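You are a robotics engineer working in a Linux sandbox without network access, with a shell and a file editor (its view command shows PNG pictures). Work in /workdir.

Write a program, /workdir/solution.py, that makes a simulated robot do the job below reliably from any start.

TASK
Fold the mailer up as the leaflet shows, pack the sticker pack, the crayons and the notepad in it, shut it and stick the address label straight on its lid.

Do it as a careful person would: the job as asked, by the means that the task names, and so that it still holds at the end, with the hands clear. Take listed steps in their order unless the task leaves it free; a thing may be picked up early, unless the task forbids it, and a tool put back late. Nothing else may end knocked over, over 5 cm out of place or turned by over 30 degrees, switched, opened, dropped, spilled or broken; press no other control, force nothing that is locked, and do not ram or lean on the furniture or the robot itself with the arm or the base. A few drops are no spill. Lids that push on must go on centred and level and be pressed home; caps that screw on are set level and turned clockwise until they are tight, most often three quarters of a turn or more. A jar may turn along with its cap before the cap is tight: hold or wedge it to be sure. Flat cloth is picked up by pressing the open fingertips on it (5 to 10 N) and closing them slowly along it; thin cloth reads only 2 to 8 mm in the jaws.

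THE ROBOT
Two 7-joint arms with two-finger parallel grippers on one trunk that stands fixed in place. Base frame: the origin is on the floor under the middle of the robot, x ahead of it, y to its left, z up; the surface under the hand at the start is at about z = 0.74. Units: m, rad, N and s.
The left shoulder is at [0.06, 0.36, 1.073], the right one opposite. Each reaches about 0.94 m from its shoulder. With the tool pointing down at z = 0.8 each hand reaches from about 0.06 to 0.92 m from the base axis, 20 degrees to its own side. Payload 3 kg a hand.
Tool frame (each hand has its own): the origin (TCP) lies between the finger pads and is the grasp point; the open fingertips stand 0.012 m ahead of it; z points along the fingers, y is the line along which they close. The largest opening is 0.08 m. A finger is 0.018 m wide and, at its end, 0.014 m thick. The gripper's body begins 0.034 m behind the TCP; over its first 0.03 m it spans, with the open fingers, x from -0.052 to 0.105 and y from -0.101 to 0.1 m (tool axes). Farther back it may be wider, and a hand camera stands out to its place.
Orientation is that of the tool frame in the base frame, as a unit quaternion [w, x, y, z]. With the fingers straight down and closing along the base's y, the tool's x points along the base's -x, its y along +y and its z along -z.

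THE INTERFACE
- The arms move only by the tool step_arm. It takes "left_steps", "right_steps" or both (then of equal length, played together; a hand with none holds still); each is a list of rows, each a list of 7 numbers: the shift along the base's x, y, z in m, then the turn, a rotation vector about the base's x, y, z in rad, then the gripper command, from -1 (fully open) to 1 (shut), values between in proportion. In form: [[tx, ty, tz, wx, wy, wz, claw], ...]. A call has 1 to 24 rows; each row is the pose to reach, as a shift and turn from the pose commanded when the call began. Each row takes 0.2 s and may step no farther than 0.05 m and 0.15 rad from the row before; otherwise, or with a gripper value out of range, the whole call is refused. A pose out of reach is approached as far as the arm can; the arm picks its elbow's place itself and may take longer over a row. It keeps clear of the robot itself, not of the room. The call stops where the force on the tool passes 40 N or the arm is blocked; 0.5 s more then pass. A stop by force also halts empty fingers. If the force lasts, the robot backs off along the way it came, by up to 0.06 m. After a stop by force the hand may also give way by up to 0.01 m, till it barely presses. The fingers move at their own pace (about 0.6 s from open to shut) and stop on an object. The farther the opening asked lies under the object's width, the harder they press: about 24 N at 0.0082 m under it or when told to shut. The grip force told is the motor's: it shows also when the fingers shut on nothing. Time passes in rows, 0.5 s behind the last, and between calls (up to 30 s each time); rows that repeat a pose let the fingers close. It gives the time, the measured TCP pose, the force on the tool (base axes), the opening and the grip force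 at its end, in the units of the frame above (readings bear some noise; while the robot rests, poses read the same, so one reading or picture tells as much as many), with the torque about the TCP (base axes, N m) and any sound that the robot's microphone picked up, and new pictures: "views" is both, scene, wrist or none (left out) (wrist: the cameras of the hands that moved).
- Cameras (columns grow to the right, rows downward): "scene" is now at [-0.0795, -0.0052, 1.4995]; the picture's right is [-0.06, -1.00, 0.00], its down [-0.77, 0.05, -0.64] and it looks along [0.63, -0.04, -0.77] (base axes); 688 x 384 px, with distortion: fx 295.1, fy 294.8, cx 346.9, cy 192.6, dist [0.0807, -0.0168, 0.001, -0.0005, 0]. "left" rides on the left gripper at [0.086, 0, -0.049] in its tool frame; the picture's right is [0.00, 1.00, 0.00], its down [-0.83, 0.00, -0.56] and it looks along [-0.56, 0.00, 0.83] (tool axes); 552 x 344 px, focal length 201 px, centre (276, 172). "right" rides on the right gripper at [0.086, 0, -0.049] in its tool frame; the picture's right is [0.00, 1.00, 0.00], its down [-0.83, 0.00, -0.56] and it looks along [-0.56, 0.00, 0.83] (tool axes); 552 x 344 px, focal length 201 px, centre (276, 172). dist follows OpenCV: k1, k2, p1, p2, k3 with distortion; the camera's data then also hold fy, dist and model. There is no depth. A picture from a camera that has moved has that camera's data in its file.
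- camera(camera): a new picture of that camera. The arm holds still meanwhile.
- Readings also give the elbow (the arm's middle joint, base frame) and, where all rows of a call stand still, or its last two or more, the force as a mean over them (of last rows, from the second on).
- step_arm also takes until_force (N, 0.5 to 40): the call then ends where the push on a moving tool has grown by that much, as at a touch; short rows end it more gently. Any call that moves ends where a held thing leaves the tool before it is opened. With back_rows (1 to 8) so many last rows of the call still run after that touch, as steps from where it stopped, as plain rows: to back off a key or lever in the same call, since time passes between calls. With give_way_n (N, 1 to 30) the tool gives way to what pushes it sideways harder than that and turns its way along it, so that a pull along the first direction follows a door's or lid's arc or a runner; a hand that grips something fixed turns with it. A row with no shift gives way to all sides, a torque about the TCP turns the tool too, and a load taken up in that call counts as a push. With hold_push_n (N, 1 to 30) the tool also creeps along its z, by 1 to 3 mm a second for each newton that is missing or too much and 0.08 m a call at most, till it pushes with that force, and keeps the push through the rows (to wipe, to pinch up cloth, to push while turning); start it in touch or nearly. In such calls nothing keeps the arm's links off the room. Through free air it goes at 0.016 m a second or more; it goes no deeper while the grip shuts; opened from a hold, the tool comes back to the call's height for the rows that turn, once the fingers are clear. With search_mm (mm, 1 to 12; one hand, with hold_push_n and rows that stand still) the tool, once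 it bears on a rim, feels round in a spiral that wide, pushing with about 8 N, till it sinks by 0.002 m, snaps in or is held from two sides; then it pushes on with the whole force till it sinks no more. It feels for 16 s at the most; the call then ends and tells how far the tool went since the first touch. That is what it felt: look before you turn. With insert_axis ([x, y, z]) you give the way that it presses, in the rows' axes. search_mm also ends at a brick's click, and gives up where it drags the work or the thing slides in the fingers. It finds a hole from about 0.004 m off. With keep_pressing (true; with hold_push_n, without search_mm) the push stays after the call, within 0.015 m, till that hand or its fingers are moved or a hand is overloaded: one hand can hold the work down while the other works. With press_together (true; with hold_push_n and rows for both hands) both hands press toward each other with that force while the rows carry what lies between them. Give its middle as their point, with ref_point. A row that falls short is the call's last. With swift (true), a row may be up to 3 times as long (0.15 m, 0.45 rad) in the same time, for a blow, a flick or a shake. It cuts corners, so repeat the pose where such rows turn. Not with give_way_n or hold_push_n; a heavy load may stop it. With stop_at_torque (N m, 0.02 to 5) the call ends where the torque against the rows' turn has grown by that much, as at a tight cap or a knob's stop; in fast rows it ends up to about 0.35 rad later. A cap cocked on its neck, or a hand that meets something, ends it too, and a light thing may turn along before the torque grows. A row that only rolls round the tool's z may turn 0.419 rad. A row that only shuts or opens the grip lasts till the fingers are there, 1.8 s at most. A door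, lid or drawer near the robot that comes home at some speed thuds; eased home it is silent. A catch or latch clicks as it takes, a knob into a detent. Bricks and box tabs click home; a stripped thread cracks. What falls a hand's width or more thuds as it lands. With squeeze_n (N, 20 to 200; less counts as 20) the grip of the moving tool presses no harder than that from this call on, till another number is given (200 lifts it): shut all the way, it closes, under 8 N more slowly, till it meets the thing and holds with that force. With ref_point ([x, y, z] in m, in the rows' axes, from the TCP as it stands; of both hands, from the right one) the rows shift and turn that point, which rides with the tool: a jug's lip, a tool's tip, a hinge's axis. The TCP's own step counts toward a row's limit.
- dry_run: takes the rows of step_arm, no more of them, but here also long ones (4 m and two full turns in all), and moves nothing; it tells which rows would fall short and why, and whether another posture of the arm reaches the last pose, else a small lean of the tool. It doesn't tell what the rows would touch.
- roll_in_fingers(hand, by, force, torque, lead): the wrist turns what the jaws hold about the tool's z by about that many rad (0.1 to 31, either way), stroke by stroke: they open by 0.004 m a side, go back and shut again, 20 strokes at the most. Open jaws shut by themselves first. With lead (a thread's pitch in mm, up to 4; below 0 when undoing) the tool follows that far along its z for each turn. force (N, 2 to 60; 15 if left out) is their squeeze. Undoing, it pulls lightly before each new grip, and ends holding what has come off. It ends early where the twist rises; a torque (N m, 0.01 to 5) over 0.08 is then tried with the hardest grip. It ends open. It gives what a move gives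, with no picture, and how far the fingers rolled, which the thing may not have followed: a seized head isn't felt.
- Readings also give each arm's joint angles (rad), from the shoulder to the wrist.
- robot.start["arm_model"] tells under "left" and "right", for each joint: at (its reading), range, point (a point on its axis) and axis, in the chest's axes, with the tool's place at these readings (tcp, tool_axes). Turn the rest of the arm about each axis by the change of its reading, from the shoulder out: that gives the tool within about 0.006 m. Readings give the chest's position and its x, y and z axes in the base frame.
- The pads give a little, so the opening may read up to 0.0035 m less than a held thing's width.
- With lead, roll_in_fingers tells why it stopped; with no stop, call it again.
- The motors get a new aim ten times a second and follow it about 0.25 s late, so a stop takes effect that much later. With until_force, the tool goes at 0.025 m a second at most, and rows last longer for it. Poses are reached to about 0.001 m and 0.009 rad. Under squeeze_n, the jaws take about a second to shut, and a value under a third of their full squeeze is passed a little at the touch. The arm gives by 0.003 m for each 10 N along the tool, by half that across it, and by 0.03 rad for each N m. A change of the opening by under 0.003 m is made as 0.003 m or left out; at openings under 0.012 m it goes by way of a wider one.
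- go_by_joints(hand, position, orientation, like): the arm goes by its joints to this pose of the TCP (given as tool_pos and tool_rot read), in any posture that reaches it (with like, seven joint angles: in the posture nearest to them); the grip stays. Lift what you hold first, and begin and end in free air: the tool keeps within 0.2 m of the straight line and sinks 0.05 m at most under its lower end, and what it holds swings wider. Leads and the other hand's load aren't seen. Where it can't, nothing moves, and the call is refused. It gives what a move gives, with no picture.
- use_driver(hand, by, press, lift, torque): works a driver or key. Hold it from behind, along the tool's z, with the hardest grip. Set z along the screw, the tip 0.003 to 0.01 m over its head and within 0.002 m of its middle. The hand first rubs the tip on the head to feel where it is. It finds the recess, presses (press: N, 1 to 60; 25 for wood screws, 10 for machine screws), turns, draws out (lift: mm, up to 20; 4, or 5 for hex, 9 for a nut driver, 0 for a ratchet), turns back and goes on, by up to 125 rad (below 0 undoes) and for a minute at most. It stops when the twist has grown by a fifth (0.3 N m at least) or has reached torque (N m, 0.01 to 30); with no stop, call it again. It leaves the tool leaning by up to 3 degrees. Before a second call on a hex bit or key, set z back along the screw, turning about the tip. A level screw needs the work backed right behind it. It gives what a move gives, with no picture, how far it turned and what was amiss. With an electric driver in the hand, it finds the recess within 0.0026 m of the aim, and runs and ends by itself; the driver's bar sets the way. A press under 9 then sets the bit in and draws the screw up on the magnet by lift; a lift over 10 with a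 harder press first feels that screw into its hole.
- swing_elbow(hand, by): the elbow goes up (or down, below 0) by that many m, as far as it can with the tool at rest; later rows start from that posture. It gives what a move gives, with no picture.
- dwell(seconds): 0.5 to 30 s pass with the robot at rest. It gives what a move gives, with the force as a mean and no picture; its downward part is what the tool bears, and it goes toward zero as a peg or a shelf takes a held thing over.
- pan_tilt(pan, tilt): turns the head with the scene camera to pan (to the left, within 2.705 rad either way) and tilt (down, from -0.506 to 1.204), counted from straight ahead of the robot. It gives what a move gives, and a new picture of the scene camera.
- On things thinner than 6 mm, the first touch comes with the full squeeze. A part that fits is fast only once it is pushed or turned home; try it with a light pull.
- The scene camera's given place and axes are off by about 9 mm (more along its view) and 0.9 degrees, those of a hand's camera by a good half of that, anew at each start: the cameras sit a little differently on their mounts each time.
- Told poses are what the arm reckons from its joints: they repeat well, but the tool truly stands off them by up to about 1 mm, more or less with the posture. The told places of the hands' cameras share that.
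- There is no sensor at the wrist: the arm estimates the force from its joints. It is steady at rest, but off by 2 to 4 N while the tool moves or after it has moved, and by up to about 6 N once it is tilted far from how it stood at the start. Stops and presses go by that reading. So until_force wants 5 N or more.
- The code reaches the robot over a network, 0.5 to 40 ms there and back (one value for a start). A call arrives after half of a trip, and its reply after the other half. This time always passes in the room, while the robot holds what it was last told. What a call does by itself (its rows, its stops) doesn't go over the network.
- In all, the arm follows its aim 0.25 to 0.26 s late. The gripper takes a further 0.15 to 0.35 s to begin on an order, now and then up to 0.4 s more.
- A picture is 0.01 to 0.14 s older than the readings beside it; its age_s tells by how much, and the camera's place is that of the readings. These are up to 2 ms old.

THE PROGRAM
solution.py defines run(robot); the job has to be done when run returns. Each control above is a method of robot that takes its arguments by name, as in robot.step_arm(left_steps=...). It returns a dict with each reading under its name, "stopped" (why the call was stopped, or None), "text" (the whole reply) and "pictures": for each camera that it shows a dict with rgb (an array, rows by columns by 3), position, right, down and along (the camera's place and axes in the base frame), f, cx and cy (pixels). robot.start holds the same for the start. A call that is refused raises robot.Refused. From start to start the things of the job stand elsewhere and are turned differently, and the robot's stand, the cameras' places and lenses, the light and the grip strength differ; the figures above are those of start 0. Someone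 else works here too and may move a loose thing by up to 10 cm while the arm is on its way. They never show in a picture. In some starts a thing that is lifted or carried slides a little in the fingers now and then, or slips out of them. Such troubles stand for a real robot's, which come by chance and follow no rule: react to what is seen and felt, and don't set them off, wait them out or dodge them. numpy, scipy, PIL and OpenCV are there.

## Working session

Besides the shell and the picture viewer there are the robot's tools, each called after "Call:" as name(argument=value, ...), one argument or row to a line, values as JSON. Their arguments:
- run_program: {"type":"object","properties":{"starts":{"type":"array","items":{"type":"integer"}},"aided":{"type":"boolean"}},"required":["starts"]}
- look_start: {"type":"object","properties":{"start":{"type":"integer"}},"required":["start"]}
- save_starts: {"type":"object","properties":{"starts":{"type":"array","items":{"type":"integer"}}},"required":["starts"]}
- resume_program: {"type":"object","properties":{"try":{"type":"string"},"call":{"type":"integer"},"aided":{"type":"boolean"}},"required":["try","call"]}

Start 0 reads:
time: 0.0
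left_tool_pos: [0.5653, 0.2728, 0.9845]
left_tool_rot: [-0.001, 0.001, 1.0, 0.0]
left_wrist_force: [0.0, 0.0, 0.0]
left_torque: [0.0, 0.0, 0.0]
left_opening: 0.08
left_grip_force: 0.0
left_joint angles: [0.113, 0.009, 0.058, 2.299, 0.0, 0.838, 0.171]
left_elbow: [0.144, 0.3459, 1.3881]
right_tool_pos: [0.4732, -0.2583, 1.0578]
right_tool_rot: [0.001, 0.001, 1.0, 0.001]
right_wrist_force: [0.0, 0.0, 0.0]
right_torque: [0.0, 0.0, 0.0]
right_opening: 0.08
right_grip_force: 0.1
right_joint angles: [0.127, -0.356, 0.108, 2.484, 0.045, 1.012, 0.206]
right_elbow: [0.0259, -0.3551, 1.3979]
chest position: [0.0, -0.0002, 1.0728]
chest axes: [[1.0, 0.0, 0.0], [0.0, 1.0, 0.0], [0.0, 0.0, 1.0]]
head pan, tilt: [-0.061, 0.881]
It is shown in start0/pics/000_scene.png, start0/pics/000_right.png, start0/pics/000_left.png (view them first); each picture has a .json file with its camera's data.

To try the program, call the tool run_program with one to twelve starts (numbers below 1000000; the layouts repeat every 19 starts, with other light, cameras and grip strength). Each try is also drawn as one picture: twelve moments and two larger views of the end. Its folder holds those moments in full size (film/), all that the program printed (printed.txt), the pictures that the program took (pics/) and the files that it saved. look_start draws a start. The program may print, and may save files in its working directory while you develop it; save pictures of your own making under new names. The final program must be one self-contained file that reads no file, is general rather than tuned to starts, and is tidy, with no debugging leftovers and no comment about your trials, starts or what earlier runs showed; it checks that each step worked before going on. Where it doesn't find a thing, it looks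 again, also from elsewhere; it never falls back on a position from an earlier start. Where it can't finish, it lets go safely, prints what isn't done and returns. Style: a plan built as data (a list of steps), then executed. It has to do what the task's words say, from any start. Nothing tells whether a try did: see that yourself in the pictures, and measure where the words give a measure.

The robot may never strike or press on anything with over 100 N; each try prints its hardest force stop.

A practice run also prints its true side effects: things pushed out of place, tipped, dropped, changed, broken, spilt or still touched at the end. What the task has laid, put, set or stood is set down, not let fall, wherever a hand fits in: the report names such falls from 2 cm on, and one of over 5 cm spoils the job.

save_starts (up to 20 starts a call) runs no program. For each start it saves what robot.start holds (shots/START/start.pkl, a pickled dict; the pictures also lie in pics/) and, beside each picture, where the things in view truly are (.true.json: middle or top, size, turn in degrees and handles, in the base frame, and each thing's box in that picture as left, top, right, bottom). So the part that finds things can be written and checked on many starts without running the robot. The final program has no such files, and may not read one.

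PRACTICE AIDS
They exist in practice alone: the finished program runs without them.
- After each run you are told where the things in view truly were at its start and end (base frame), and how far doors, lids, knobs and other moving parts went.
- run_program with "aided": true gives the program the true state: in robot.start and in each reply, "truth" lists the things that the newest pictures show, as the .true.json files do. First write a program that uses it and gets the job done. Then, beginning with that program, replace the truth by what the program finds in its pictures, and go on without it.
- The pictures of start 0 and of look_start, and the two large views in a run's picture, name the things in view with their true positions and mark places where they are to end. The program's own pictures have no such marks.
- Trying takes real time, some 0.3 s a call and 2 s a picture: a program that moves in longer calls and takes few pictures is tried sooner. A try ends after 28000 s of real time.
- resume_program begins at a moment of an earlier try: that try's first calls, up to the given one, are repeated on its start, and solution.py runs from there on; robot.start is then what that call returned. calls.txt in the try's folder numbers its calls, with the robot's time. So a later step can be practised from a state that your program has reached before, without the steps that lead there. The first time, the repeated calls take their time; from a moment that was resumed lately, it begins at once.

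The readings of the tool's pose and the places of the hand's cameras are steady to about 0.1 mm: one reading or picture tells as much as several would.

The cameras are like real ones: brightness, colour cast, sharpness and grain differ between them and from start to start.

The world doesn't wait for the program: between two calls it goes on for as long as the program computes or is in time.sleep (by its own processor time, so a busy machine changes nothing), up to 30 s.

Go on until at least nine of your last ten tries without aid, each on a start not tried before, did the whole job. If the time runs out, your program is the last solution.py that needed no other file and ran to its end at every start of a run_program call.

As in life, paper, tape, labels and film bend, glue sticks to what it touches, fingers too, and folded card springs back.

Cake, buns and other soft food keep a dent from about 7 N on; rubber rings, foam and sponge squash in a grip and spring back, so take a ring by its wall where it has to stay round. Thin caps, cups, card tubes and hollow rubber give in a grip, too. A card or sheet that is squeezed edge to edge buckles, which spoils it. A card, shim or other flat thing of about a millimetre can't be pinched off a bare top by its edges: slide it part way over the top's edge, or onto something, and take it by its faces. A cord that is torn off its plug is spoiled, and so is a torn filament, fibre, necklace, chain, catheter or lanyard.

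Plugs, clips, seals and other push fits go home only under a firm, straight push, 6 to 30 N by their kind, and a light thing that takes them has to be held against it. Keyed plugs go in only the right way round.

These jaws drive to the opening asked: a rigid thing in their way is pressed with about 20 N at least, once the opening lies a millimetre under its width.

```bash
cd /workdir; ls -laR . | head -50; cat start0/pics/*.json; nproc; free -g; python3 -c "import cv2, scipy, numpy; print(cv2.__version__, scipy.__version__, numpy.__version__)"
```

```text
.:
total 16
drwxr-xr-x  4 agent agent 4096 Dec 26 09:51 .
drwxr-xr-x 22 root  root  4096 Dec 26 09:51 ..
drwxr-xr-x  2 agent agent 4096 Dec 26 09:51 pics
drwxr-xr-x  3 agent agent 4096 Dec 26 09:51 start0

./pics:
total 8
drwxr-xr-x 2 agent agent 4096 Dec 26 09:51 .
drwxr-xr-x 4 agent agent 4096 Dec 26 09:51 ..

./start0:
total 12
drwxr-xr-x 3 agent agent 4096 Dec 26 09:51 .
drwxr-xr-x 4 agent agent 4096 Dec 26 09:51 ..
drwxr-xr-x 2 agent agent 4096 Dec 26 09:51 pics

./start0/pics:
total 928
drwxr-xr-x 2 agent agent   4096 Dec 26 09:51 .
drwxr-xr-x 3 agent agent   4096 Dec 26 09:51 ..
-rw-r--r-- 1 agent agent    195 Jan  1  1970 000_left.json
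-rw-r--r-- 1 agent agent 270138 Jan  1  1970 000_left.png
-rw-r--r-- 1 agent agent    194 Jan  1  1970 000_right.json
-rw-r--r-- 1 agent agent 272354 Jan  1  1970 000_right.png
-rw-r--r-- 1 agent agent    279 Jan  1  1970 000_scene.json
-rw-r--r-- 1 agent agent 381917 Jan  1  1970 000_scene.png
{"position": [0.4782, 0.2715, 1.0334], "right": [0.0013, 1.0, 0.0014], "down": [0.8276, -0.0018, 0.5614], "along": [0.5614, 0.0004, -0.8276], "f": 201.4, "cx": 276.0, "cy": 172.0, "age_s": 0.055}{"position": [0.3877, -0.2583, 1.1062], "right": [0.0017, 1.0, 0.0028], "down": [0.8256, -0.003, 0.5643], "along": [0.5643, 0.0013, -0.8256], "f": 201.4, "cx": 276.0, "cy": 172.0, "age_s": 0.04}{"position": [-0.0795, -0.0052, 1.4995], "right": [-0.0619, -0.9981, 0.0], "down": [-0.7702, 0.0478, -0.6361], "along": [0.6348, -0.0394, -0.7716], "f": 295.1, "cx": 346.9, "cy": 192.6, "fy": 294.8, "dist": [0.0807, -0.0168, 0.001, -0.0005, 0], "model": "radial", "age_s": 0.025}2
               total        used        free      shared  buff/cache   available
Mem:               3           0           3           0           0           3
Swap:              0           0           0
4.12.0 1.16.1 2.3.5
```

View /workdir/start0/pics/000_scene.png

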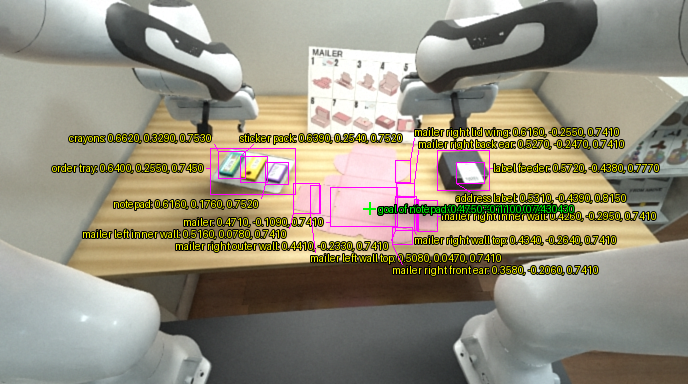

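View /workdir/start0/pics/000_right.png

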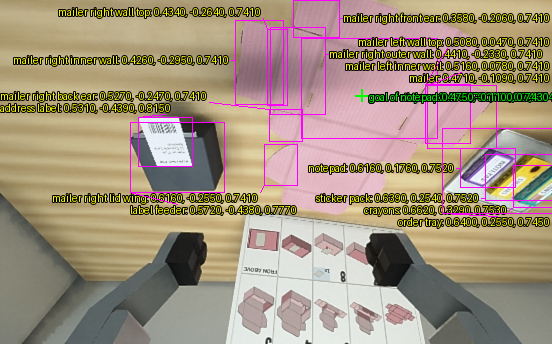

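View /workdir/start0/pics/000_left.png

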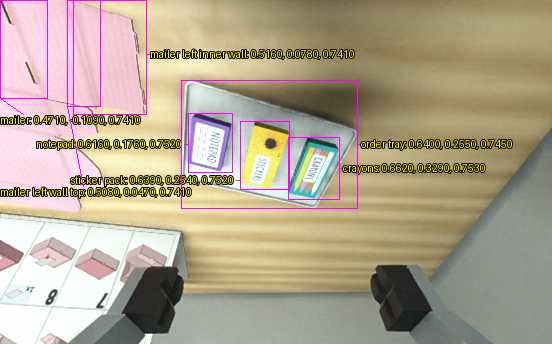

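Call:
save_starts(
  starts=[0,1,2,3,4,5,6,7,8,9,10,11,12,13,14,15,16,17,18],
)

```text
shots/0: start.pkl, pics/000_scene.true.json, pics/000_right.true.json, pics/000_left.true.json
shots/1: start.pkl, pics/000_scene.true.json, pics/000_right.true.json, pics/000_left.true.json
shots/2: start.pkl, pics/000_scene.true.json, pics/000_right.true.json, pics/000_left.true.json
shots/3: start.pkl, pics/000_scene.true.json, pics/000_right.true.json, pics/000_left.true.json
shots/4: start.pkl, pics/000_scene.true.json, pics/000_right.true.json, pics/000_left.true.json
shots/5: start.pkl, pics/000_scene.true.json, pics/000_right.true.json, pics/000_left.true.json
shots/6: start.pkl, pics/000_scene.true.json, pics/000_right.true.json, pics/000_left.true.json
shots/7: start.pkl, pics/000_scene.true.json, pics/000_right.true.json, pics/000_left.true.json
shots/8: start.pkl, pics/000_scene.true.json, pics/000_right.true.json, pics/000_left.true.json
shots/9: start.pkl, pics/000_scene.true.json, pics/000_right.true.json, pics/000_left.true.json
shots/10: start.pkl, pics/000_scene.true.json, pics/000_right.true.json, pics/000_left.true.json
shots/11: start.pkl, pics/000_scene.true.json, pics/000_right.true.json, pics/000_left.true.json
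shots/12: start.pkl, pics/000_scene.true.json, pics/000_right.true.json, pics/000_left.true.json
shots/13: start.pkl, pics/000_scene.true.json, pics/000_right.true.json, pics/000_left.true.json
shots/14: start.pkl, pics/000_scene.true.json, pics/000_right.true.json, pics/000_left.true.json
shots/15: start.pkl, pics/000_scene.true.json, pics/000_right.true.json, pics/000_left.true.json
shots/16: start.pkl, pics/000_scene.true.json, pics/000_right.true.json, pics/000_left.true.json
shots/17: start.pkl, pics/000_scene.true.json, pics/000_right.true.json, pics/000_left.true.json
shots/18: start.pkl, pics/000_scene.true.json, pics/000_right.true.json, pics/000_left.true.json
```

```bash
cd /workdir; ls shots/0 shots/0/pics; cat shots/0/pics/000_scene.true.json; echo; cat shots/0/pics/000_right.true.json; python3 -c "
import pickle
d=pickle.load(open('shots/0/start.pkl','rb'))
for k,v in d.items():
    if k=='pictures':
        for c,p in v.items(): print(c,{a:(b.shape if a=='rgb' else b) for a,b in p.items()})
    else: print(k,v)
"
```

```text
shots/0:
pics
start.pkl

shots/0/pics:
000_left.json
000_left.png
000_left.true.json
000_right.json
000_right.png
000_right.true.json
000_scene.json
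000_scene.png
000_scene.true.json
{"time_s": 0.0, "things": [{"name": "mailer", "centre": [0.471, -0.109, 0.741], "size": [0.196, 0.118, 0.003], "yaw": -103.0, "tilt": 0, "foot_top_z": [0.74, 0.743], "box": [330, 187, 397, 226]}, {"name": "sticker pack", "centre": [0.639, 0.254, 0.752], "size": [0.1, 0.05, 0.017], "yaw": -17.0, "tilt": 0, "foot_top_z": [0.744, 0.761], "box": [240, 156, 267, 182]}, {"name": "mailer inside", "top": [0.475, -0.11, 0.743], "size": [0.152, 0.091], "yaw": -103.0}, {"name": "crayons", "centre": [0.662, 0.329, 0.753], "size": [0.098, 0.046, 0.018], "yaw": -15.0, "tilt": 0, "foot_top_z": [0.744, 0.762], "box": [218, 151, 245, 178]}, {"name": "notepad", "centre": [0.616, 0.176, 0.752], "size": [0.076, 0.05, 0.016], "yaw": -18.0, "tilt": 0, "foot_top_z": [0.744, 0.76], "box": [265, 162, 288, 184]}, {"name": "address label", "centre": [0.531, -0.439, 0.815], "size": [0.06, 0.085, 0.0], "yaw": -89.0, "tilt": 0, "foot_top_z": [0.815, 0.815], "box": [456, 162, 484, 183]}, {"name": "order tray", "centre": [0.64, 0.255, 0.745], "size": [0.16, 0.24, 0.01], "yaw": -17.0, "tilt": 0, "foot_top_z": [0.74, 0.75], "box": [210, 148, 295, 194]}, {"name": "mailer left inner wall", "centre": [0.516, 0.078, 0.741], "handles": [[0.52, 0.098, 0.741]], "moves": "turns", "axis": [0.97, -0.23, 0.0], "pivot": [0.509, 0.05, 0.741], "now": 0.0, "shut_open": [90.0, 0.0], "box": [293, 183, 319, 213]}, {"name": "mailer right wall top", "centre": [0.434, -0.264, 0.741], "moves": "turns", "axis": [-0.97, 0.23, 0.0], "pivot": [0.434, -0.261, 0.741], "now": 0.0, "shut_open": [90.0, 0.0], "box": [414, 199, 418, 230]}, {"name": "mailer right outer wall", "centre": [0.441, -0.233, 0.741], "moves": "turns", "axis": [-0.97, 0.23, 0.0], "pivot": [0.448, -0.204, 0.741], "now": -0.0, "shut_open":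 [90.0, 0.0], "box": [395, 196, 416, 230]}, {"name": "mailer right back ear", "centre": [0.527, -0.247, 0.741], "handles": [[0.518, -0.266, 0.741]], "moves": "turns", "axis": [-0.97, 0.23, 0.0], "pivot": [0.535, -0.222, 0.741], "now": 0.0, "shut_open": [90.0, 0.0], "box": [396, 183, 414, 197]}, {"name": "mailer right inner wall", "centre": [0.426, -0.295, 0.741], "handles": [[0.421, -0.315, 0.741]], "moves": "turns", "axis": [-0.97, 0.23, 0.0], "pivot": [0.433, -0.267, 0.741], "now": 0.0, "shut_open": [90.0, 0.0], "box": [417, 200, 437, 231]}, {"name": "mailer left wall top", "centre": [0.508, 0.047, 0.741], "moves": "turns", "axis": [0.97, -0.23, 0.0], "pivot": [0.507, 0.043, 0.741], "now": 0.0, "shut_open": [90.0, 0.0], "box": [310, 185, 320, 213]}, {"name": "mailer right front ear", "centre": [0.358, -0.206, 0.741], "handles": [[0.357, -0.227, 0.741]], "moves": "turns", "axis": [-0.97, 0.23, 0.0], "pivot": [0.362, -0.18, 0.741], "now": -0.0, "shut_open": [90.0, 0.0], "box": [392, 227, 412, 244]}, {"name": "mailer right lid wing", "centre": [0.616, -0.255, 0.741], "handles": [[0.624, -0.277, 0.741]], "moves": "turns", "axis": [-0.97, 0.23, 0.0], "pivot": [0.619, -0.234, 0.741], "now": 0.0, "shut_open": [90.0, 0.0], "box": [395, 160, 410, 182]}, {"name": "label feeder", "centre": [0.572, -0.438, 0.777], "size": [0.12, 0.118, 0.075], "yaw": -89.0, "tilt": 0, "foot_top_z": [0.74, 0.815], "box": [437, 150, 489, 190]}]}
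{"time_s": 0.0, "things": [{"name": "mailer", "centre": [0.471, -0.109, 0.741], "size": [0.196, 0.118, 0.003], "yaw": -103.0, "tilt": 0, "foot_top_z": [0.74, 0.743], "box": [301, 38, 437, 138]}, {"name": "sticker pack", "centre": [0.639, 0.254, 0.752], "size": [0.1, 0.05, 0.017], "yaw": -17.0, "tilt": 0, "foot_top_z": [0.744, 0.761], "box": [485, 154, 552, 200]}, {"name": "mailer inside", "top": [0.475, -0.11, 0.743], "size": [0.152, 0.091], "yaw": -103.0}, {"name": "crayons", "centre": [0.662, 0.329, 0.753], "size": [0.098, 0.046, 0.018], "yaw": -15.0, "tilt": 0, "foot_top_z": [0.744, 0.762], "box": [513, 165, 552, 207]}, {"name": "notepad", "centre": [0.616, 0.176, 0.752], "size": [0.076, 0.05, 0.016], "yaw": -18.0, "tilt": 0, "foot_top_z": [0.744, 0.76], "box": [460, 148, 515, 187]}, {"name": "address label", "centre": [0.531, -0.439, 0.815], "size": [0.06, 0.085, 0.0], "yaw": -89.0, "tilt": 0, "foot_top_z": [0.815, 0.815], "box": [138, 117, 192, 166]}, {"name": "order tray", "centre": [0.64, 0.255, 0.745], "size": [0.16, 0.24, 0.01], "yaw": -17.0, "tilt": 0, "foot_top_z": [0.74, 0.75], "box": [442, 128, 552, 213]}, {"name": "mailer left inner wall", "centre": [0.516, 0.078, 0.741], "handles": [[0.52, 0.098, 0.741]], "moves": "turns", "axis": [0.97, -0.23, 0.0], "pivot": [0.509, 0.05, 0.741], "now": 0.0, "shut_open": [90.0, 0.0], "box": [427, 85, 496, 148]}, {"name": "mailer right wall top", "centre": [0.434, -0.264, 0.741], "moves": "turns", "axis": [-0.97, 0.23, 0.0], "pivot": [0.434, -0.261, 0.741], "now": 0.0, "shut_open": [90.0, 0.0], "box": [267, 29, 287, 105]}, {"name": "mailer right outer wall", "centre": [0.441, -0.233, 0.741], "moves": "turns", "axis": [-0.97, 0.23, 0.0], "pivot": [0.448, -0.204, 0.741], "now": -0.0, "shut_open": [90.0, 0.0], "box": [270, 27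, 325, 114]}, {"name": "mailer right back ear", "centre": [0.527, -0.247, 0.741], "handles": [[0.518, -0.266, 0.741]], "moves": "turns", "axis": [-0.97, 0.23, 0.0], "pivot": [0.535, -0.222, 0.741], "now": 0.0, "shut_open": [90.0, 0.0], "box": [269, 109, 302, 141]}, {"name": "mailer right inner wall", "centre": [0.426, -0.295, 0.741], "handles": [[0.421, -0.315, 0.741]], "moves": "turns", "axis": [-0.97, 0.23, 0.0], "pivot": [0.433, -0.267, 0.741], "now": 0.0, "shut_open": [90.0, 0.0], "box": [235, 20, 283, 104]}, {"name": "mailer left wall top", "centre": [0.508, 0.047, 0.741], "moves": "turns", "axis": [0.97, -0.23, 0.0], "pivot": [0.507, 0.043, 0.741], "now": 0.0, "shut_open": [90.0, 0.0], "box": [425, 84, 470, 143]}, {"name": "mailer right front ear", "centre": [0.358, -0.206, 0.741], "handles": [[0.357, -0.227, 0.741]], "moves": "turns", "axis": [-0.97, 0.23, 0.0], "pivot": [0.362, -0.18, 0.741], "now": -0.0, "shut_open": [90.0, 0.0], "box": [293, 0, 339, 37]}, {"name": "mailer right lid wing", "centre": [0.616, -0.255, 0.741], "handles": [[0.624, -0.277, 0.741]], "moves": "turns", "axis": [-0.97, 0.23, 0.0], "pivot": [0.619, -0.234, 0.741], "now": 0.0, "shut_open": [90.0, 0.0], "box": [264, 144, 297, 185]}, {"name": "label feeder", "centre": [0.572, -0.438, 0.777], "size": [0.12, 0.118, 0.075], "yaw": -89.0, "tilt": 0, "foot_top_z": [0.74, 0.815], "box": [130, 122, 224, 192]}]}stopped None
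text time: 0.0
left_tool_pos: [0.5653, 0.2728, 0.9845]
left_tool_rot: [-0.001, 0.001, 1.0, 0.0]
left_wrist_force: [0.0, 0.0, 0.0]
left_torque: [0.0, 0.0, 0.0]
left_opening: 0.08
left_grip_force: 0.0
left_joint angles: [0.113, 0.009, 0.058, 2.299, 0.0, 0.838, 0.171]
left_elbow: [0.144, 0.3459, 1.3881]
right_tool_pos: [0.4732, -0.2583, 1.0578]
right_tool_rot: [0.001, 0.001, 1.0, 0.001]
right_wrist_force: [0.0, 0.0, 0.0]
right_torque: [0.0, 0.0, 0.0]
right_opening: 0.08
right_grip_force: 0.1
right_joint angles: [0.127, -0.356, 0.108, 2.484, 0.045, 1.012, 0.206]
right_elbow: [0.0259, -0.3551, 1.3979]
chest position: [0.0, -0.0002, 1.0728]
chest axes: [[1.0, 0.0, 0.0], [0.0, 1.0, 0.0], [0.0, 0.0, 1.0]]
head pan, tilt: [-0.061, 0.881]
time 0.0
left_tool_pos [0.5653, 0.2728, 0.9845]
left_tool_rot [-0.001, 0.001, 1.0, 0.0]
left_wrist_force [0.0, 0.0, 0.0]
left_torque [0.0, 0.0, 0.0]
left_opening 0.08
left_grip_force 0.0
left_joint angles [0.113, 0.009, 0.058, 2.299, 0.0, 0.838, 0.171]
left_elbow [0.144, 0.3459, 1.3881]
right_tool_pos [0.4732, -0.2583, 1.0578]
right_tool_rot [0.001, 0.001, 1.0, 0.001]
right_wrist_force [0.0, 0.0, 0.0]
right_torque [0.0, 0.0, 0.0]
right_opening 0.08
right_grip_force 0.1
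right_joint angles [0.127, -0.356, 0.108, 2.484, 0.045, 1.012, 0.206]
right_elbow [0.0259, -0.3551, 1.3979]
chest position [0.0, -0.0002, 1.0728]
chest axes [[1.0, 0.0, 0.0], [0.0, 1.0, 0.0], [0.0, 0.0, 1.0]]
head pan, tilt [-0.061, 0.881]
scene {'position': array([-0.0795, -0.0052,  1.4995]), 'right': array([-0.0619, -0.9981,  0.    ]), 'down': array([-0.7702,  0.0478, -0.6361]), 'along': array([ 0.6348, -0.0394, -0.7716]), 'f': 295.1, 'cx': 346.9, 'cy': 192.6, 'fy': 294.8, 'dist': array([ 0.0807, -0.0168,  0.001 , -0.0005,  0.    ]), 'model': 'radial', 'age_s': 0.025, 'rgb': (384, 688, 3)}
right {'position': array([ 0.3877, -0.2583,  1.1062]), 'right': array([0.0017, 1.    , 0.0028]), 'down': array([ 0.8256, -0.003 ,  0.5643]), 'along': array([ 0.5643,  0.0013, -0.8256]), 'f': 201.4, 'cx': 276.0, 'cy': 172.0, 'age_s': 0.04, 'rgb': (344, 552, 3)}
left {'position': array([0.4782, 0.2715, 1.0334]), 'right': array([0.0013, 1.    , 0.0014]), 'down': array([ 0.8276, -0.0018,  0.5614]), 'along': array([ 5.614e-01,  4.000e-04, -8.276e-01]), 'f': 201.4, 'cx': 276.0, 'cy': 172.0, 'age_s': 0.055, 'rgb': (344, 552, 3)}
arm_model {'left': {'at': [0.11292, 0.0089, 0.05812, 2.29808, -0.00052, 0.83706, 0.17034], 'range': [[-2.86234, 2.86234], [-1.72788, 1.72788], [-2.86234, 2.86234], [0.10472, 3.03687], [-2.86234, 2.86234], [-0.57596, 3.12414], [-3.64774, 2.07694]], 'point': [[0.06, 0.36, 0.0], [0.06, 0.36, 0.0], [0.0628, 0.3597, 0.316], [0.1441, 0.3456, 0.3153], [0.4791, 0.2876, 0.1186], [0.4791, 0.2876, 0.1186], [0.5655, 0.2727, 0.0114]], 'axis': [[0.0, 0.0, -1.0], [0.1128, 0.9936, 0.0], [-0.0088, 0.001, -1.0], [0.1703, 0.9854, -0.0005], [-0.7302, 0.1265, 0.6714], [0.1706, 0.9853, -0.0001], [0.0024, -0.0003, 1.0]], 'slides': [False, False, False, False, False, False, False], 'tcp':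 [0.5653, 0.2727, -0.0886], 'tool_axes': [[-1.0, 0.0012, 0.0024], [0.0012, 1.0, 0.0003], [-0.0024, 0.0003, -1.0]]}, 'right': {'at': [0.12793, -0.35605, 0.10751, 2.48273, 0.04555, 1.01194, 0.20647], 'range': [[-2.86234, 2.86234], [-1.72788, 1.72788], [-2.86234, 2.86234], [0.10472, 3.03687], [-2.86234, 2.86234], [-0.57596, 3.12414], [-3.64774, 2.07694]], 'point': [[0.06, -0.36, 0.0], [0.06, -0.36, 0.0], [-0.0493, -0.3741, 0.2962], [0.0259, -0.3555, 0.3248], [0.3868, -0.2765, 0.1916], [0.3868, -0.2765, 0.1916], [0.4731, -0.2585, 0.0847]], 'axis': [[0.0, 0.0, 1.0], [-0.1276, 0.9918, 0.0], [-0.3458, -0.0445, 0.9373], [-0.2266, 0.9733, -0.0374], [0.8308, 0.1731, -0.5289], [-0.2033, 0.9791, 0.0012], [0.0012, 0.0015, -1.0]], 'slides': [False, False, False, False, False, False, False], 'tcp': [0.4732, -0.2583, -0.0153], 'tool_axes': [[-1.0, 0.0017, -0.0012], [0.0017, 1.0, 0.0015], [0.0012, 0.0015, -1.0]]}}
```

```bash
cd /workdir; mkdir -p tmp; cat > tools_montage.py <<'E'
import sys, cv2, numpy as np
def montage(files, cols, out, scale=1.0):
    ims=[cv2.imread(f) for f in files]
    h=max(i.shape[0] for i in ims); w=max(i.shape[1] for i in ims)
    rows=(len(ims)+cols-1)//cols
    M=np.zeros((rows*h,cols*w,3),np.uint8)
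    for k,(i,f) in enumerate(zip(ims,files)):
        i=i.copy()
        cv2.putText(i,'/'.join(f.split('/')[-3:]).replace('pics/','').replace('.png',''),(3,12),0,0.45,(0,0,255),1)
        M[k//cols*h:k//cols*h+i.shape[0],k%cols*w:k%cols*w+i.shape[1]]=i
    if scale!=1: M=cv2.resize(M,None,fx=scale,fy=scale,interpolation=cv2.INTER_AREA if scale<1 else cv2.INTER_CUBIC)
    cv2.imwrite(out,M)
if __name__=='__main__':
    montage(sys.argv[4:],int(sys.argv[1]),sys.argv[3],float(sys.argv[2]))
E
python3 tools_montage.py 3 1 tmp/m1.png $(for i in 0 1 2 3 4 5 6 7 8; do echo shots/$i/pics/000_scene.png; done)
python3 tools_montage.py 3 1 tmp/m2.png $(for i in 9 10 11 12 13 14 15 16 17 18; do echo shots/$i/pics/000_scene.png; done)
python3 - <<'E'
import json
for s in range(19):
    T={}
    for c in ['scene','left','right']:
        for t in json.load(open(f'shots/{s}/pics/000_{c}.true.json'))['things']: T[t['name']]=t
    print(s, ' | '.join(f"{n[:7]} {T[n]['centre']} {T[n]['size']} {T[n]['yaw']}" for n in ['mailer','address label','order tray'] if n in T))
    print('     ', ' | '.join(f"{n[:7]} {T[n]['centre']} {T[n]['size']} {T[n]['yaw']}" for n in ['sticker pack','crayons','notepad'] if n in T), len(T))
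E
```

```text
0 mailer [0.471, -0.109, 0.741] [0.196, 0.118, 0.003] -103.0 | address [0.531, -0.439, 0.815] [0.06, 0.085, 0.0] -89.0 | order t [0.64, 0.255, 0.745] [0.16, 0.24, 0.01] -17.0
      sticker [0.639, 0.254, 0.752] [0.1, 0.05, 0.017] -17.0 | crayons [0.662, 0.329, 0.753] [0.098, 0.046, 0.018] -15.0 | notepad [0.616, 0.176, 0.752] [0.076, 0.05, 0.016] -18.0 16
1 mailer [0.597, -0.021, 0.741] [0.196, 0.118, 0.003] -78.0 | address [0.704, -0.296, 0.815] [0.06, 0.085, 0.0] -95.0
      sticker [0.699, 0.448, 0.752] [0.1, 0.05, 0.017] 62.0 | crayons [0.629, 0.486, 0.753] [0.098, 0.046, 0.018] 63.0 | notepad [0.77, 0.41, 0.752] [0.076, 0.05, 0.016] 60.0 16
2 mailer [0.464, 0.003, 0.741] [0.196, 0.118, 0.003] -77.0 | address [0.512, -0.332, 0.815] [0.06, 0.085, 0.0] -104.0 | order t [0.499, 0.373, 0.745] [0.16, 0.24, 0.01] 149.0
      sticker [0.5, 0.374, 0.752] [0.1, 0.05, 0.017] 149.0 | crayons [0.459, 0.306, 0.753] [0.098, 0.046, 0.018] 151.0 | notepad [0.541, 0.443, 0.752] [0.076, 0.05, 0.016] 147.0 16
3 mailer [0.488, -0.034, 0.741] [0.196, 0.118, 0.003] 25.0 | address [0.603, -0.288, 0.815] [0.06, 0.085, 0.0] -103.0
      sticker [0.719, 0.373, 0.752] [0.1, 0.05, 0.017] 128.0 | crayons [0.656, 0.324, 0.753] [0.098, 0.046, 0.018] 129.0 | notepad [0.783, 0.422, 0.752] [0.076, 0.05, 0.016] 126.0 16
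4 mailer [0.489, -0.088, 0.741] [0.196, 0.118, 0.003] -140.0 | address [0.511, -0.448, 0.815] [0.06, 0.085, 0.0] -80.0 | order t [0.639, 0.29, 0.745] [0.16, 0.24, 0.01] -155.0
      sticker [0.639, 0.291, 0.752] [0.1, 0.05, 0.017] -155.0 | crayons [0.672, 0.22, 0.753] [0.098, 0.046, 0.018] -153.0 | notepad [0.605, 0.365, 0.752] [0.076, 0.05, 0.016] -157.0 16
5 mailer [0.436, -0.17, 0.741] [0.196, 0.118, 0.003] -72.0 | address [0.475, -0.448, 0.815] [0.06, 0.085, 0.0] -114.0 | order t [0.489, 0.199, 0.745] [0.16, 0.24, 0.01] -135.0
      sticker [0.489, 0.199, 0.752] [0.1, 0.05, 0.017] -135.0 | crayons [0.544, 0.143, 0.753] [0.098, 0.046, 0.018] -134.0 | notepad [0.432, 0.257, 0.752] [0.076, 0.05, 0.016] -137.0 16
6 mailer [0.511, 0.018, 0.741] [0.196, 0.118, 0.003] -114.0 | address [0.583, -0.407, 0.815] [0.06, 0.085, 0.0] -58.0 | order t [0.68, 0.324, 0.745] [0.16, 0.24, 0.01] -148.0
      sticker [0.68, 0.324, 0.752] [0.1, 0.05, 0.017] -148.0 | crayons [0.722, 0.258, 0.753] [0.098, 0.046, 0.018] -146.0 | notepad [0.637, 0.393, 0.752] [0.076, 0.05, 0.016] -149.0 16
7 mailer [0.511, -0.109, 0.741] [0.196, 0.118, 0.003] -101.0 | address [0.579, -0.402, 0.815] [0.06, 0.085, 0.0] -101.0 | order t [0.567, 0.203, 0.745] [0.16, 0.24, 0.01] 77.0
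      sticker [0.568, 0.203, 0.752] [0.1, 0.05, 0.017] 77.0 | crayons [0.491, 0.22, 0.753] [0.098, 0.046, 0.018] 79.0 | notepad [0.648, 0.185, 0.752] [0.076, 0.05, 0.016] 76.0 16
8 mailer [0.491, -0.141, 0.741] [0.196, 0.118, 0.003] -57.0 | address [0.567, -0.448, 0.815] [0.06, 0.085, 0.0] -118.0 | order t [0.553, 0.259, 0.745] [0.16, 0.24, 0.01] 98.0
      sticker [0.554, 0.26, 0.752] [0.1, 0.05, 0.017] 98.0 | crayons [0.475, 0.249, 0.753] [0.098, 0.046, 0.018] 99.0 | notepad [0.634, 0.27, 0.752] [0.076, 0.05, 0.016] 96.0 16
9 mailer [0.446, -0.116, 0.741] [0.196, 0.118, 0.003] -67.0 | address [0.554, -0.387, 0.815] [0.06, 0.085, 0.0] -74.0 | order t [0.495, 0.362, 0.745] [0.16, 0.24, 0.01] -123.0
      sticker [0.494, 0.363, 0.752] [0.1, 0.05, 0.017] -124.0 | crayons [0.56, 0.319, 0.753] [0.098, 0.046, 0.018] -122.0 | notepad [0.427, 0.408, 0.752] [0.076, 0.05, 0.016] -125.0 16
10 mailer [0.515, -0.077, 0.741] [0.196, 0.118, 0.003] -82.0 | address [0.578, -0.478, 0.815] [0.06, 0.085, 0.0] -67.0 | order t [0.507, 0.289, 0.745] [0.16, 0.24, 0.01] -164.0
      sticker [0.506, 0.29, 0.752] [0.1, 0.05, 0.017] -164.0 | crayons [0.528, 0.214, 0.753] [0.098, 0.046, 0.018] -162.0 | notepad [0.484, 0.368, 0.752] [0.076, 0.05, 0.016] -166.0 16
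11 mailer [0.506, -0.071, 0.741] [0.196, 0.118, 0.003] -89.0 | address [0.579, -0.403, 0.815] [0.06, 0.085, 0.0] -104.0
      sticker [0.72, 0.276, 0.752] [0.1, 0.05, 0.017] -53.0 | crayons [0.784, 0.323, 0.753] [0.098, 0.046, 0.018] -52.0 | notepad [0.656, 0.227, 0.752] [0.076, 0.05, 0.016] -55.0 16
12 mailer [0.469, -0.167, 0.741] [0.196, 0.118, 0.003] -54.0 | address [0.611, -0.443, 0.815] [0.06, 0.085, 0.0] -87.0 | order t [0.519, 0.249, 0.745] [0.16, 0.24, 0.01] 95.0
      sticker [0.52, 0.249, 0.752] [0.1, 0.05, 0.017] 95.0 | crayons [0.441, 0.242, 0.753] [0.098, 0.046, 0.018] 97.0 | notepad [0.6, 0.257, 0.752] [0.076, 0.05, 0.016] 94.0 16
13 mailer [0.581, -0.14, 0.741] [0.196, 0.118, 0.003] -64.0 | address [0.622, -0.469, 0.815] [0.06, 0.085, 0.0] -74.0 | order t [0.62, 0.254, 0.745] [0.16, 0.24, 0.01] 58.0
      sticker [0.621, 0.253, 0.752] [0.1, 0.05, 0.017] 58.0 | crayons [0.554, 0.295, 0.753] [0.098, 0.046, 0.018] 59.0 | notepad [0.69, 0.21, 0.752] [0.076, 0.05, 0.016] 56.0 16
14 mailer [0.426, -0.086, 0.741] [0.196, 0.118, 0.003] -104.0 | address [0.556, -0.342, 0.815] [0.06, 0.085, 0.0] -84.0 | order t [0.485, 0.302, 0.745] [0.16, 0.24, 0.01] 119.0
      sticker [0.486, 0.302, 0.752] [0.1, 0.05, 0.017] 119.0 | crayons [0.417, 0.265, 0.753] [0.098, 0.046, 0.018] 120.0 | notepad [0.557, 0.341, 0.752] [0.076, 0.05, 0.016] 117.0 16
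15 mailer [0.444, -0.212, 0.741] [0.196, 0.118, 0.003] -99.0 | address [0.517, -0.452, 0.815] [0.06, 0.085, 0.0] -117.0 | order t [0.482, 0.242, 0.745] [0.16, 0.24, 0.01] -113.0
      sticker [0.481, 0.242, 0.752] [0.1, 0.05, 0.017] -113.0 | crayons [0.554, 0.212, 0.753] [0.098, 0.046, 0.018] -111.0 | notepad [0.406, 0.274, 0.752] [0.076, 0.05, 0.016] -115.0 16
16 mailer [0.455, -0.202, 0.741] [0.196, 0.118, 0.003] -91.0 | address [0.54, -0.443, 0.815] [0.06, 0.085, 0.0] -118.0
      sticker [0.441, 0.264, 0.752] [0.1, 0.05, 0.017] -33.0 | crayons [0.484, 0.33, 0.753] [0.098, 0.046, 0.018] -31.0 | notepad [0.397, 0.196, 0.752] [0.076, 0.05, 0.016] -35.0 16
17 mailer [0.451, -0.166, 0.741] [0.196, 0.118, 0.003] -58.0 | address [0.496, -0.443, 0.815] [0.06, 0.085, 0.0] -83.0 | order t [0.64, 0.267, 0.745] [0.16, 0.24, 0.01] 106.0
      sticker [0.641, 0.267, 0.752] [0.1, 0.05, 0.017] 106.0 | crayons [0.565, 0.245, 0.753] [0.098, 0.046, 0.018] 108.0 | notepad [0.719, 0.289, 0.752] [0.076, 0.05, 0.016] 104.0 16
18 mailer [0.502, -0.09, 0.741] [0.196, 0.118, 0.003] -76.0 | address [0.603, -0.429, 0.815] [0.06, 0.085, 0.0] -111.0 | order t [0.556, 0.288, 0.745] [0.16, 0.24, 0.01] 54.0
      sticker [0.557, 0.288, 0.752] [0.1, 0.05, 0.017] 54.0 | crayons [0.493, 0.334, 0.753] [0.098, 0.046, 0.018] 56.0 | notepad [0.623, 0.241, 0.752] [0.076, 0.05, 0.016] 53.0 16
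```

View /workdir/tmp/m1.png

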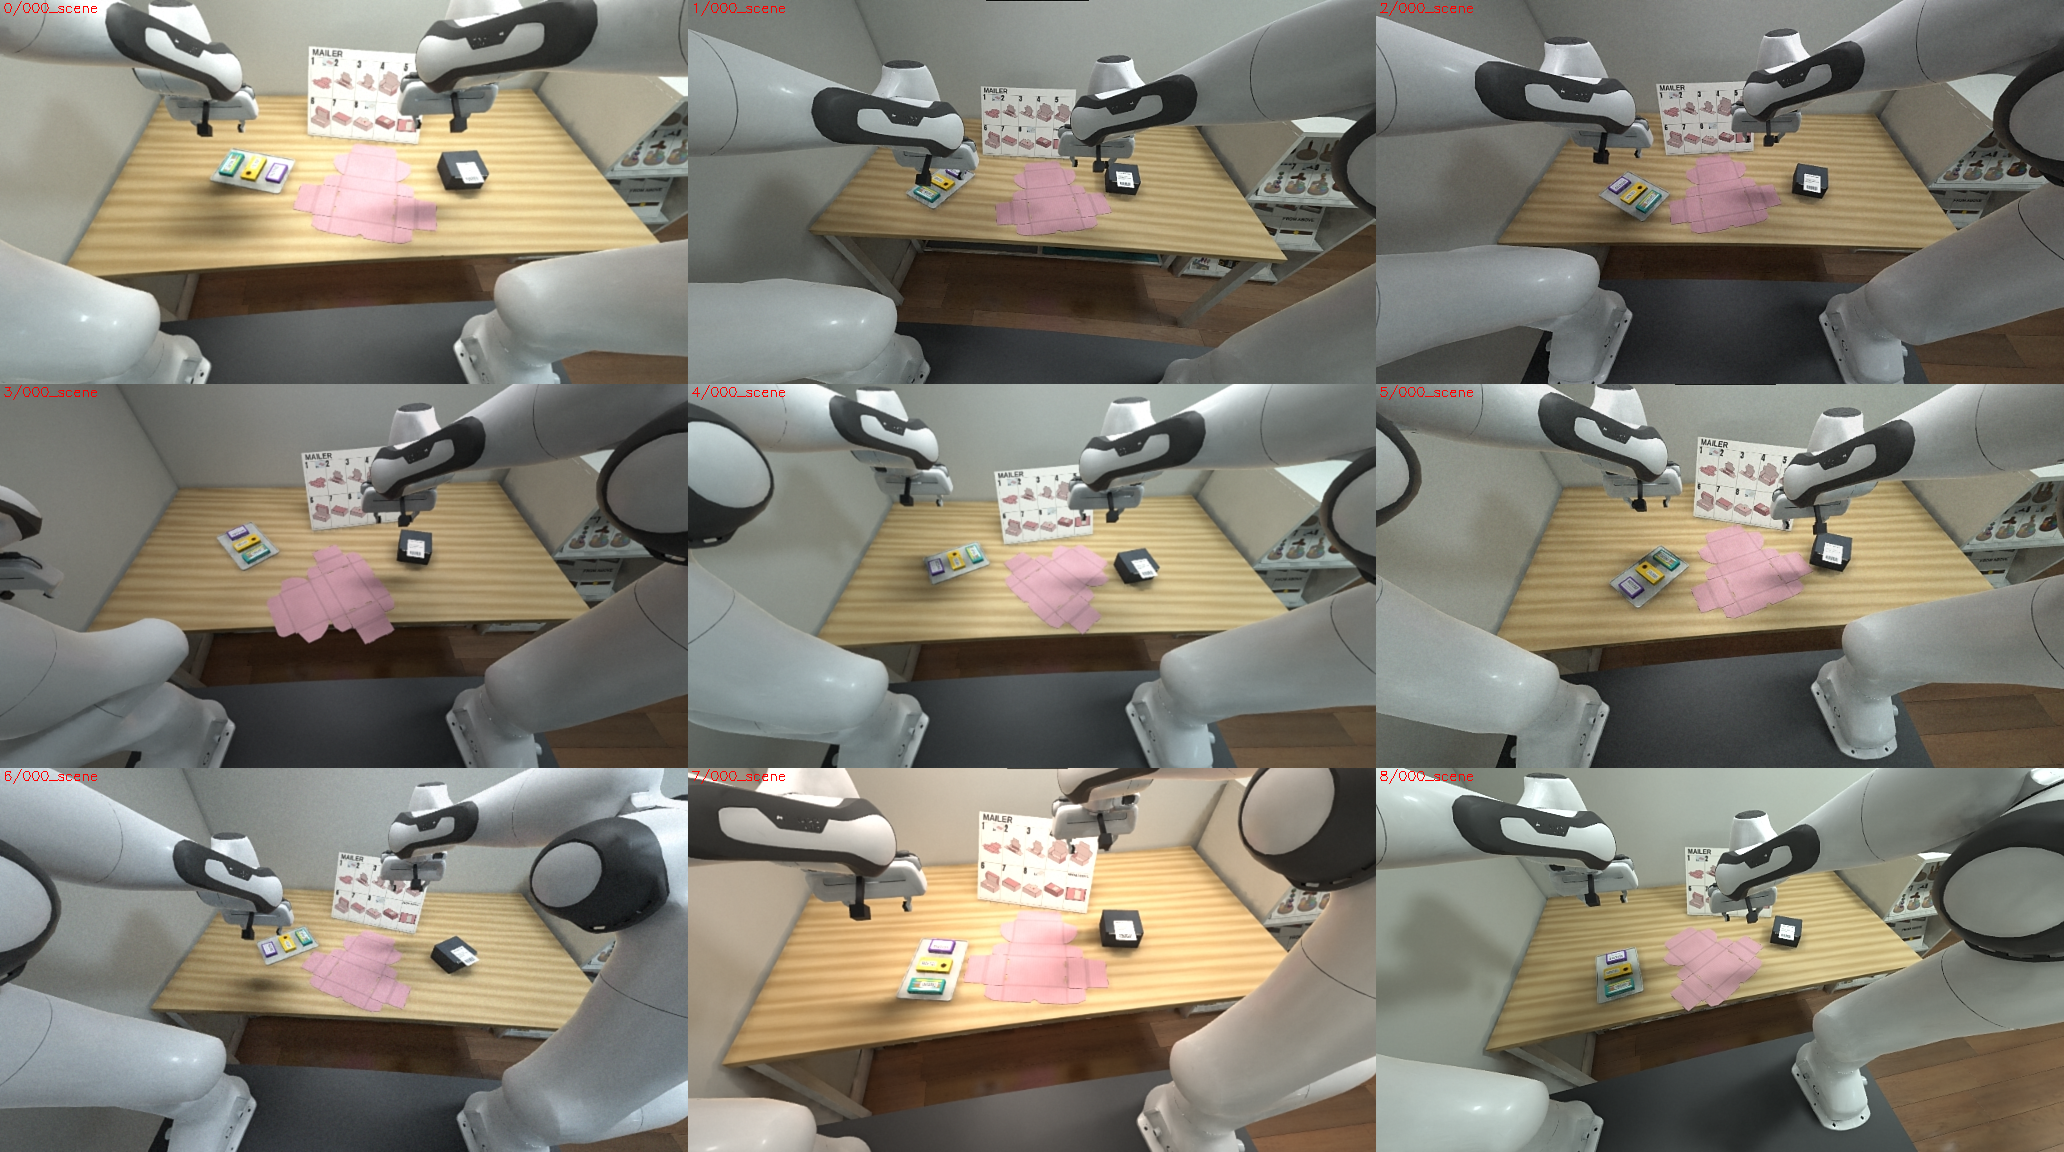

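View /workdir/tmp/m2.png

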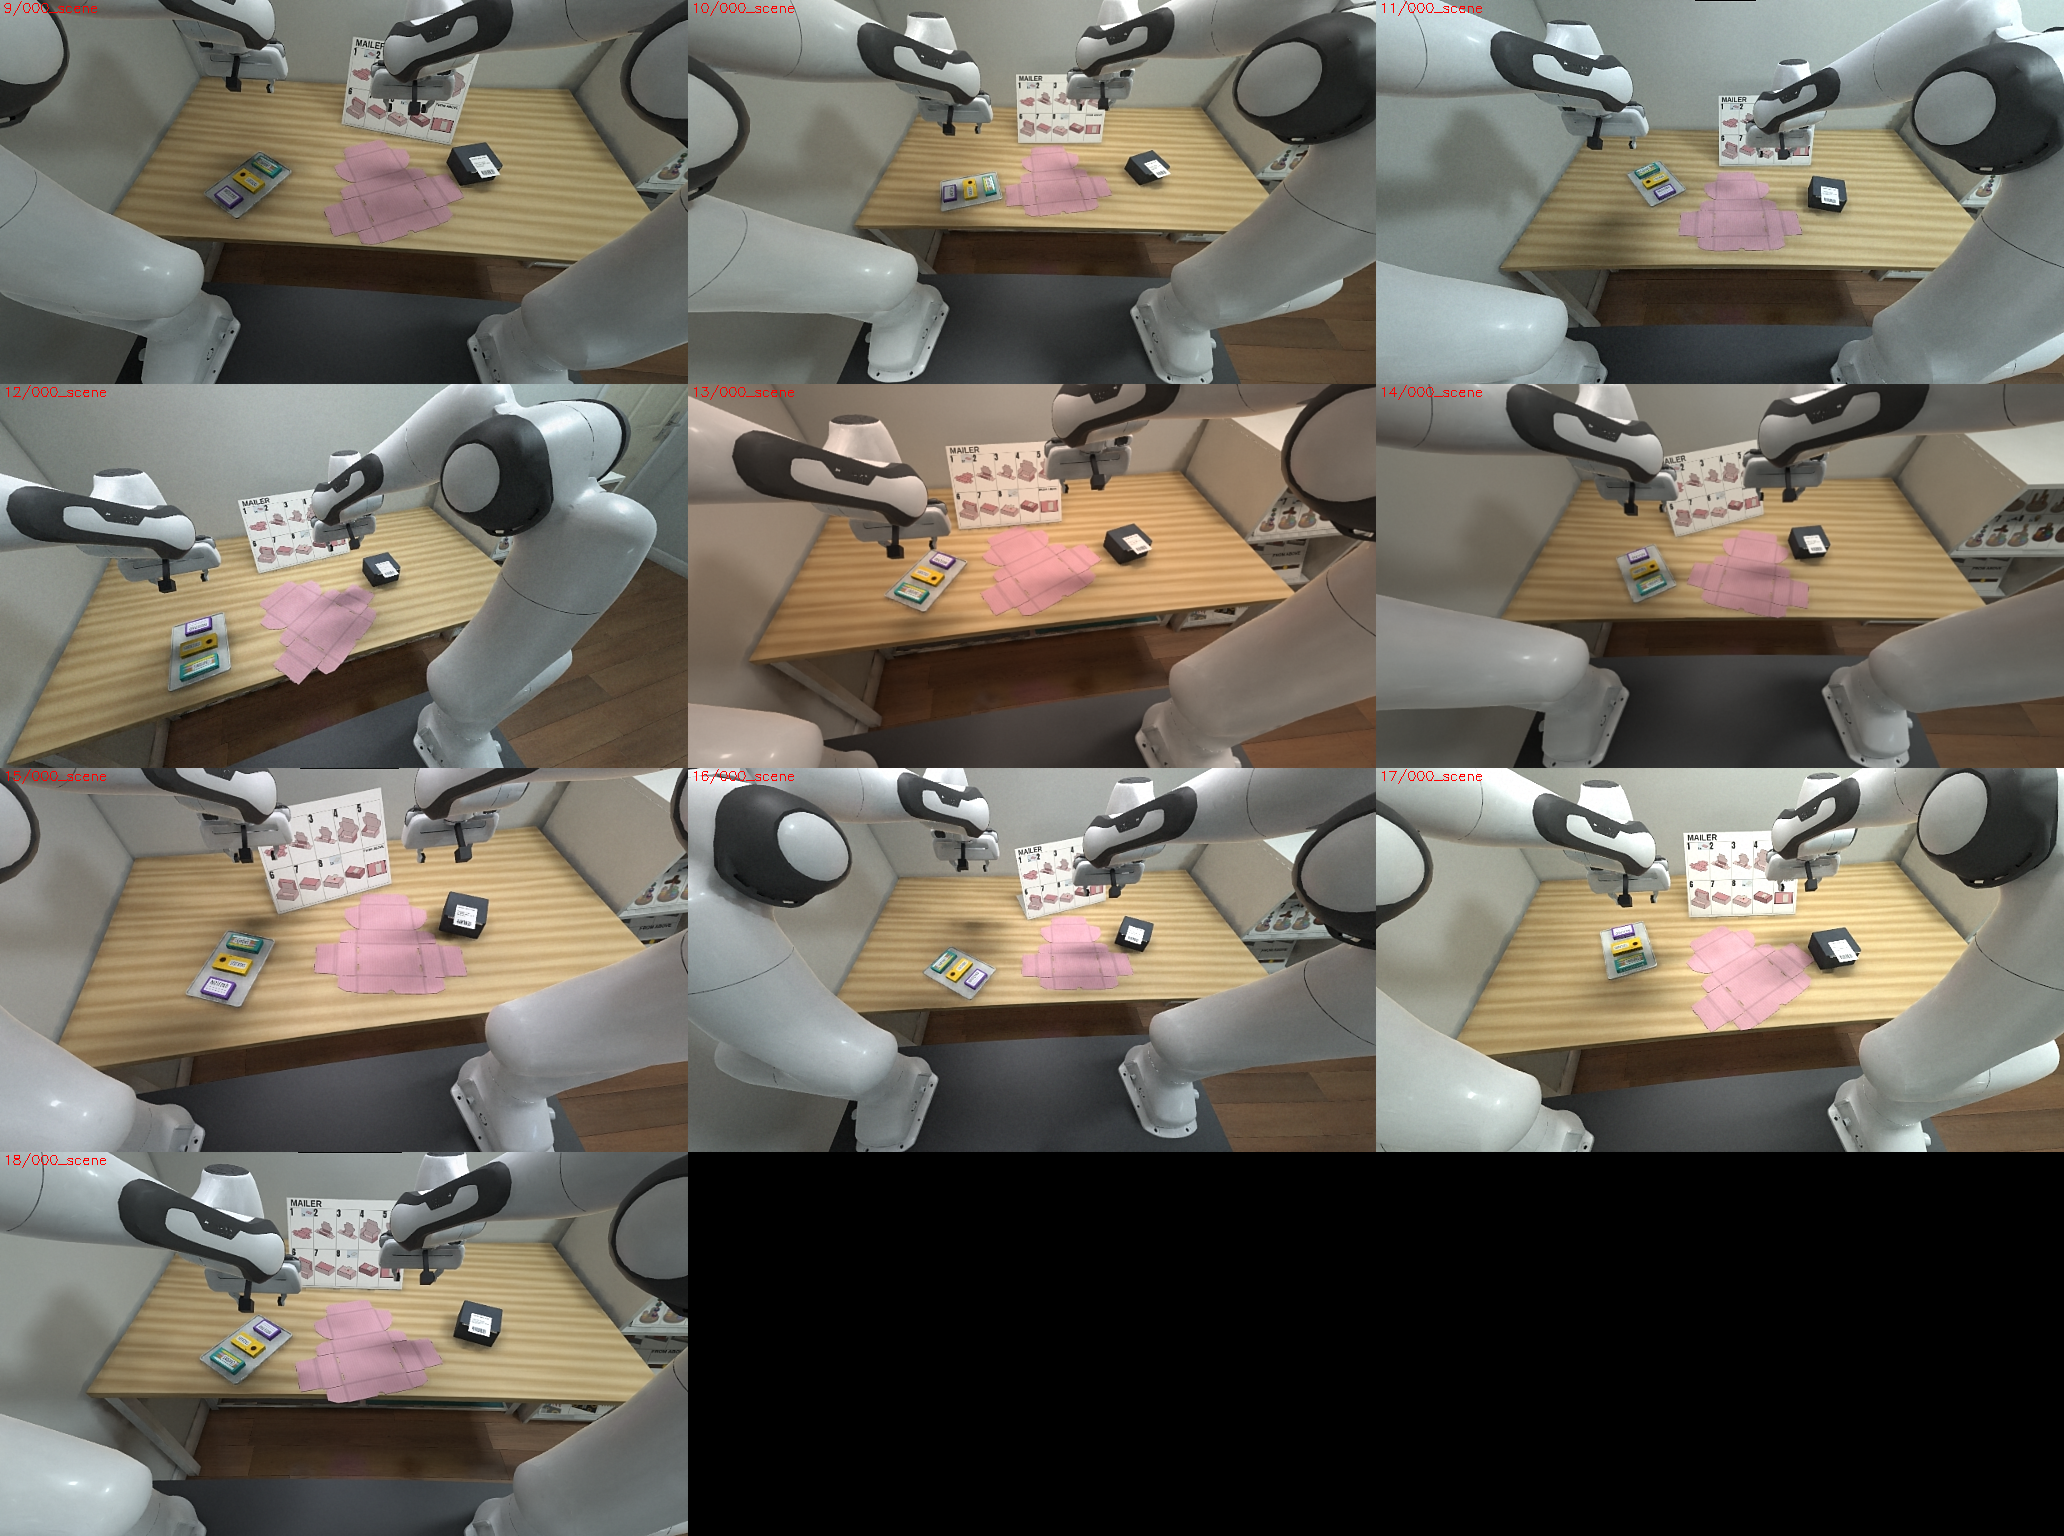

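```bash
cd /workdir; python3 - <<'E'
import json, numpy as np
from collections import defaultdict
D=defaultdict(list)
for s in range(19):
    T={}
    for c in ['scene','left','right']:
        for t in json.load(open(f'shots/{s}/pics/000_{c}.true.json'))['things']: T[t['name']]=t
    m=T['mailer']; c=np.array(m['centre']); a=np.radians(m['yaw'])
    R=np.array([[np.cos(a),-np.sin(a),0],[np.sin(a),np.cos(a),0],[0,0,1]])
    for n,t in T.items():
        if n.startswith('mailer '):
            for k in ['centre','pivot','top']:
                if k in t: D[n,k].append(R.T@(np.array(t[k])-c))
            if 'handles' in t: D[n,'h'].append(R.T@(np.array(t['handles'][0])-c))
            if 'axis' in t: D[n,'axis'].append(R.T@(np.array(t['axis'])))
            if 'shut_open' in t: D[n,'so'].append(t['shut_open'])
    print(s, sorted(set(T)-set(['mailer','sticker pack','crayons','notepad','address label','label feeder'])), T['label feeder'])
for k in sorted(D): print(k,len(D[k]),np.round(np.mean(D[k],0)*1000,1),np.round(np.std(D[k],0)*1000,1))
E
```

```text
0 ['mailer inside', 'mailer left inner wall', 'mailer left wall top', 'mailer right back ear', 'mailer right front ear', 'mailer right inner wall', 'mailer right lid wing', 'mailer right outer wall', 'mailer right wall top', 'order tray'] {'name': 'label feeder', 'centre': [0.572, -0.438, 0.777], 'size': [0.12, 0.118, 0.075], 'yaw': -89.0, 'tilt': 0, 'foot_top_z': [0.74, 0.815], 'box': [130, 122, 224, 192]}Traceback (most recent call last):
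  File "<stdin>", line 17, in <module>
KeyError: 'label feeder'
```

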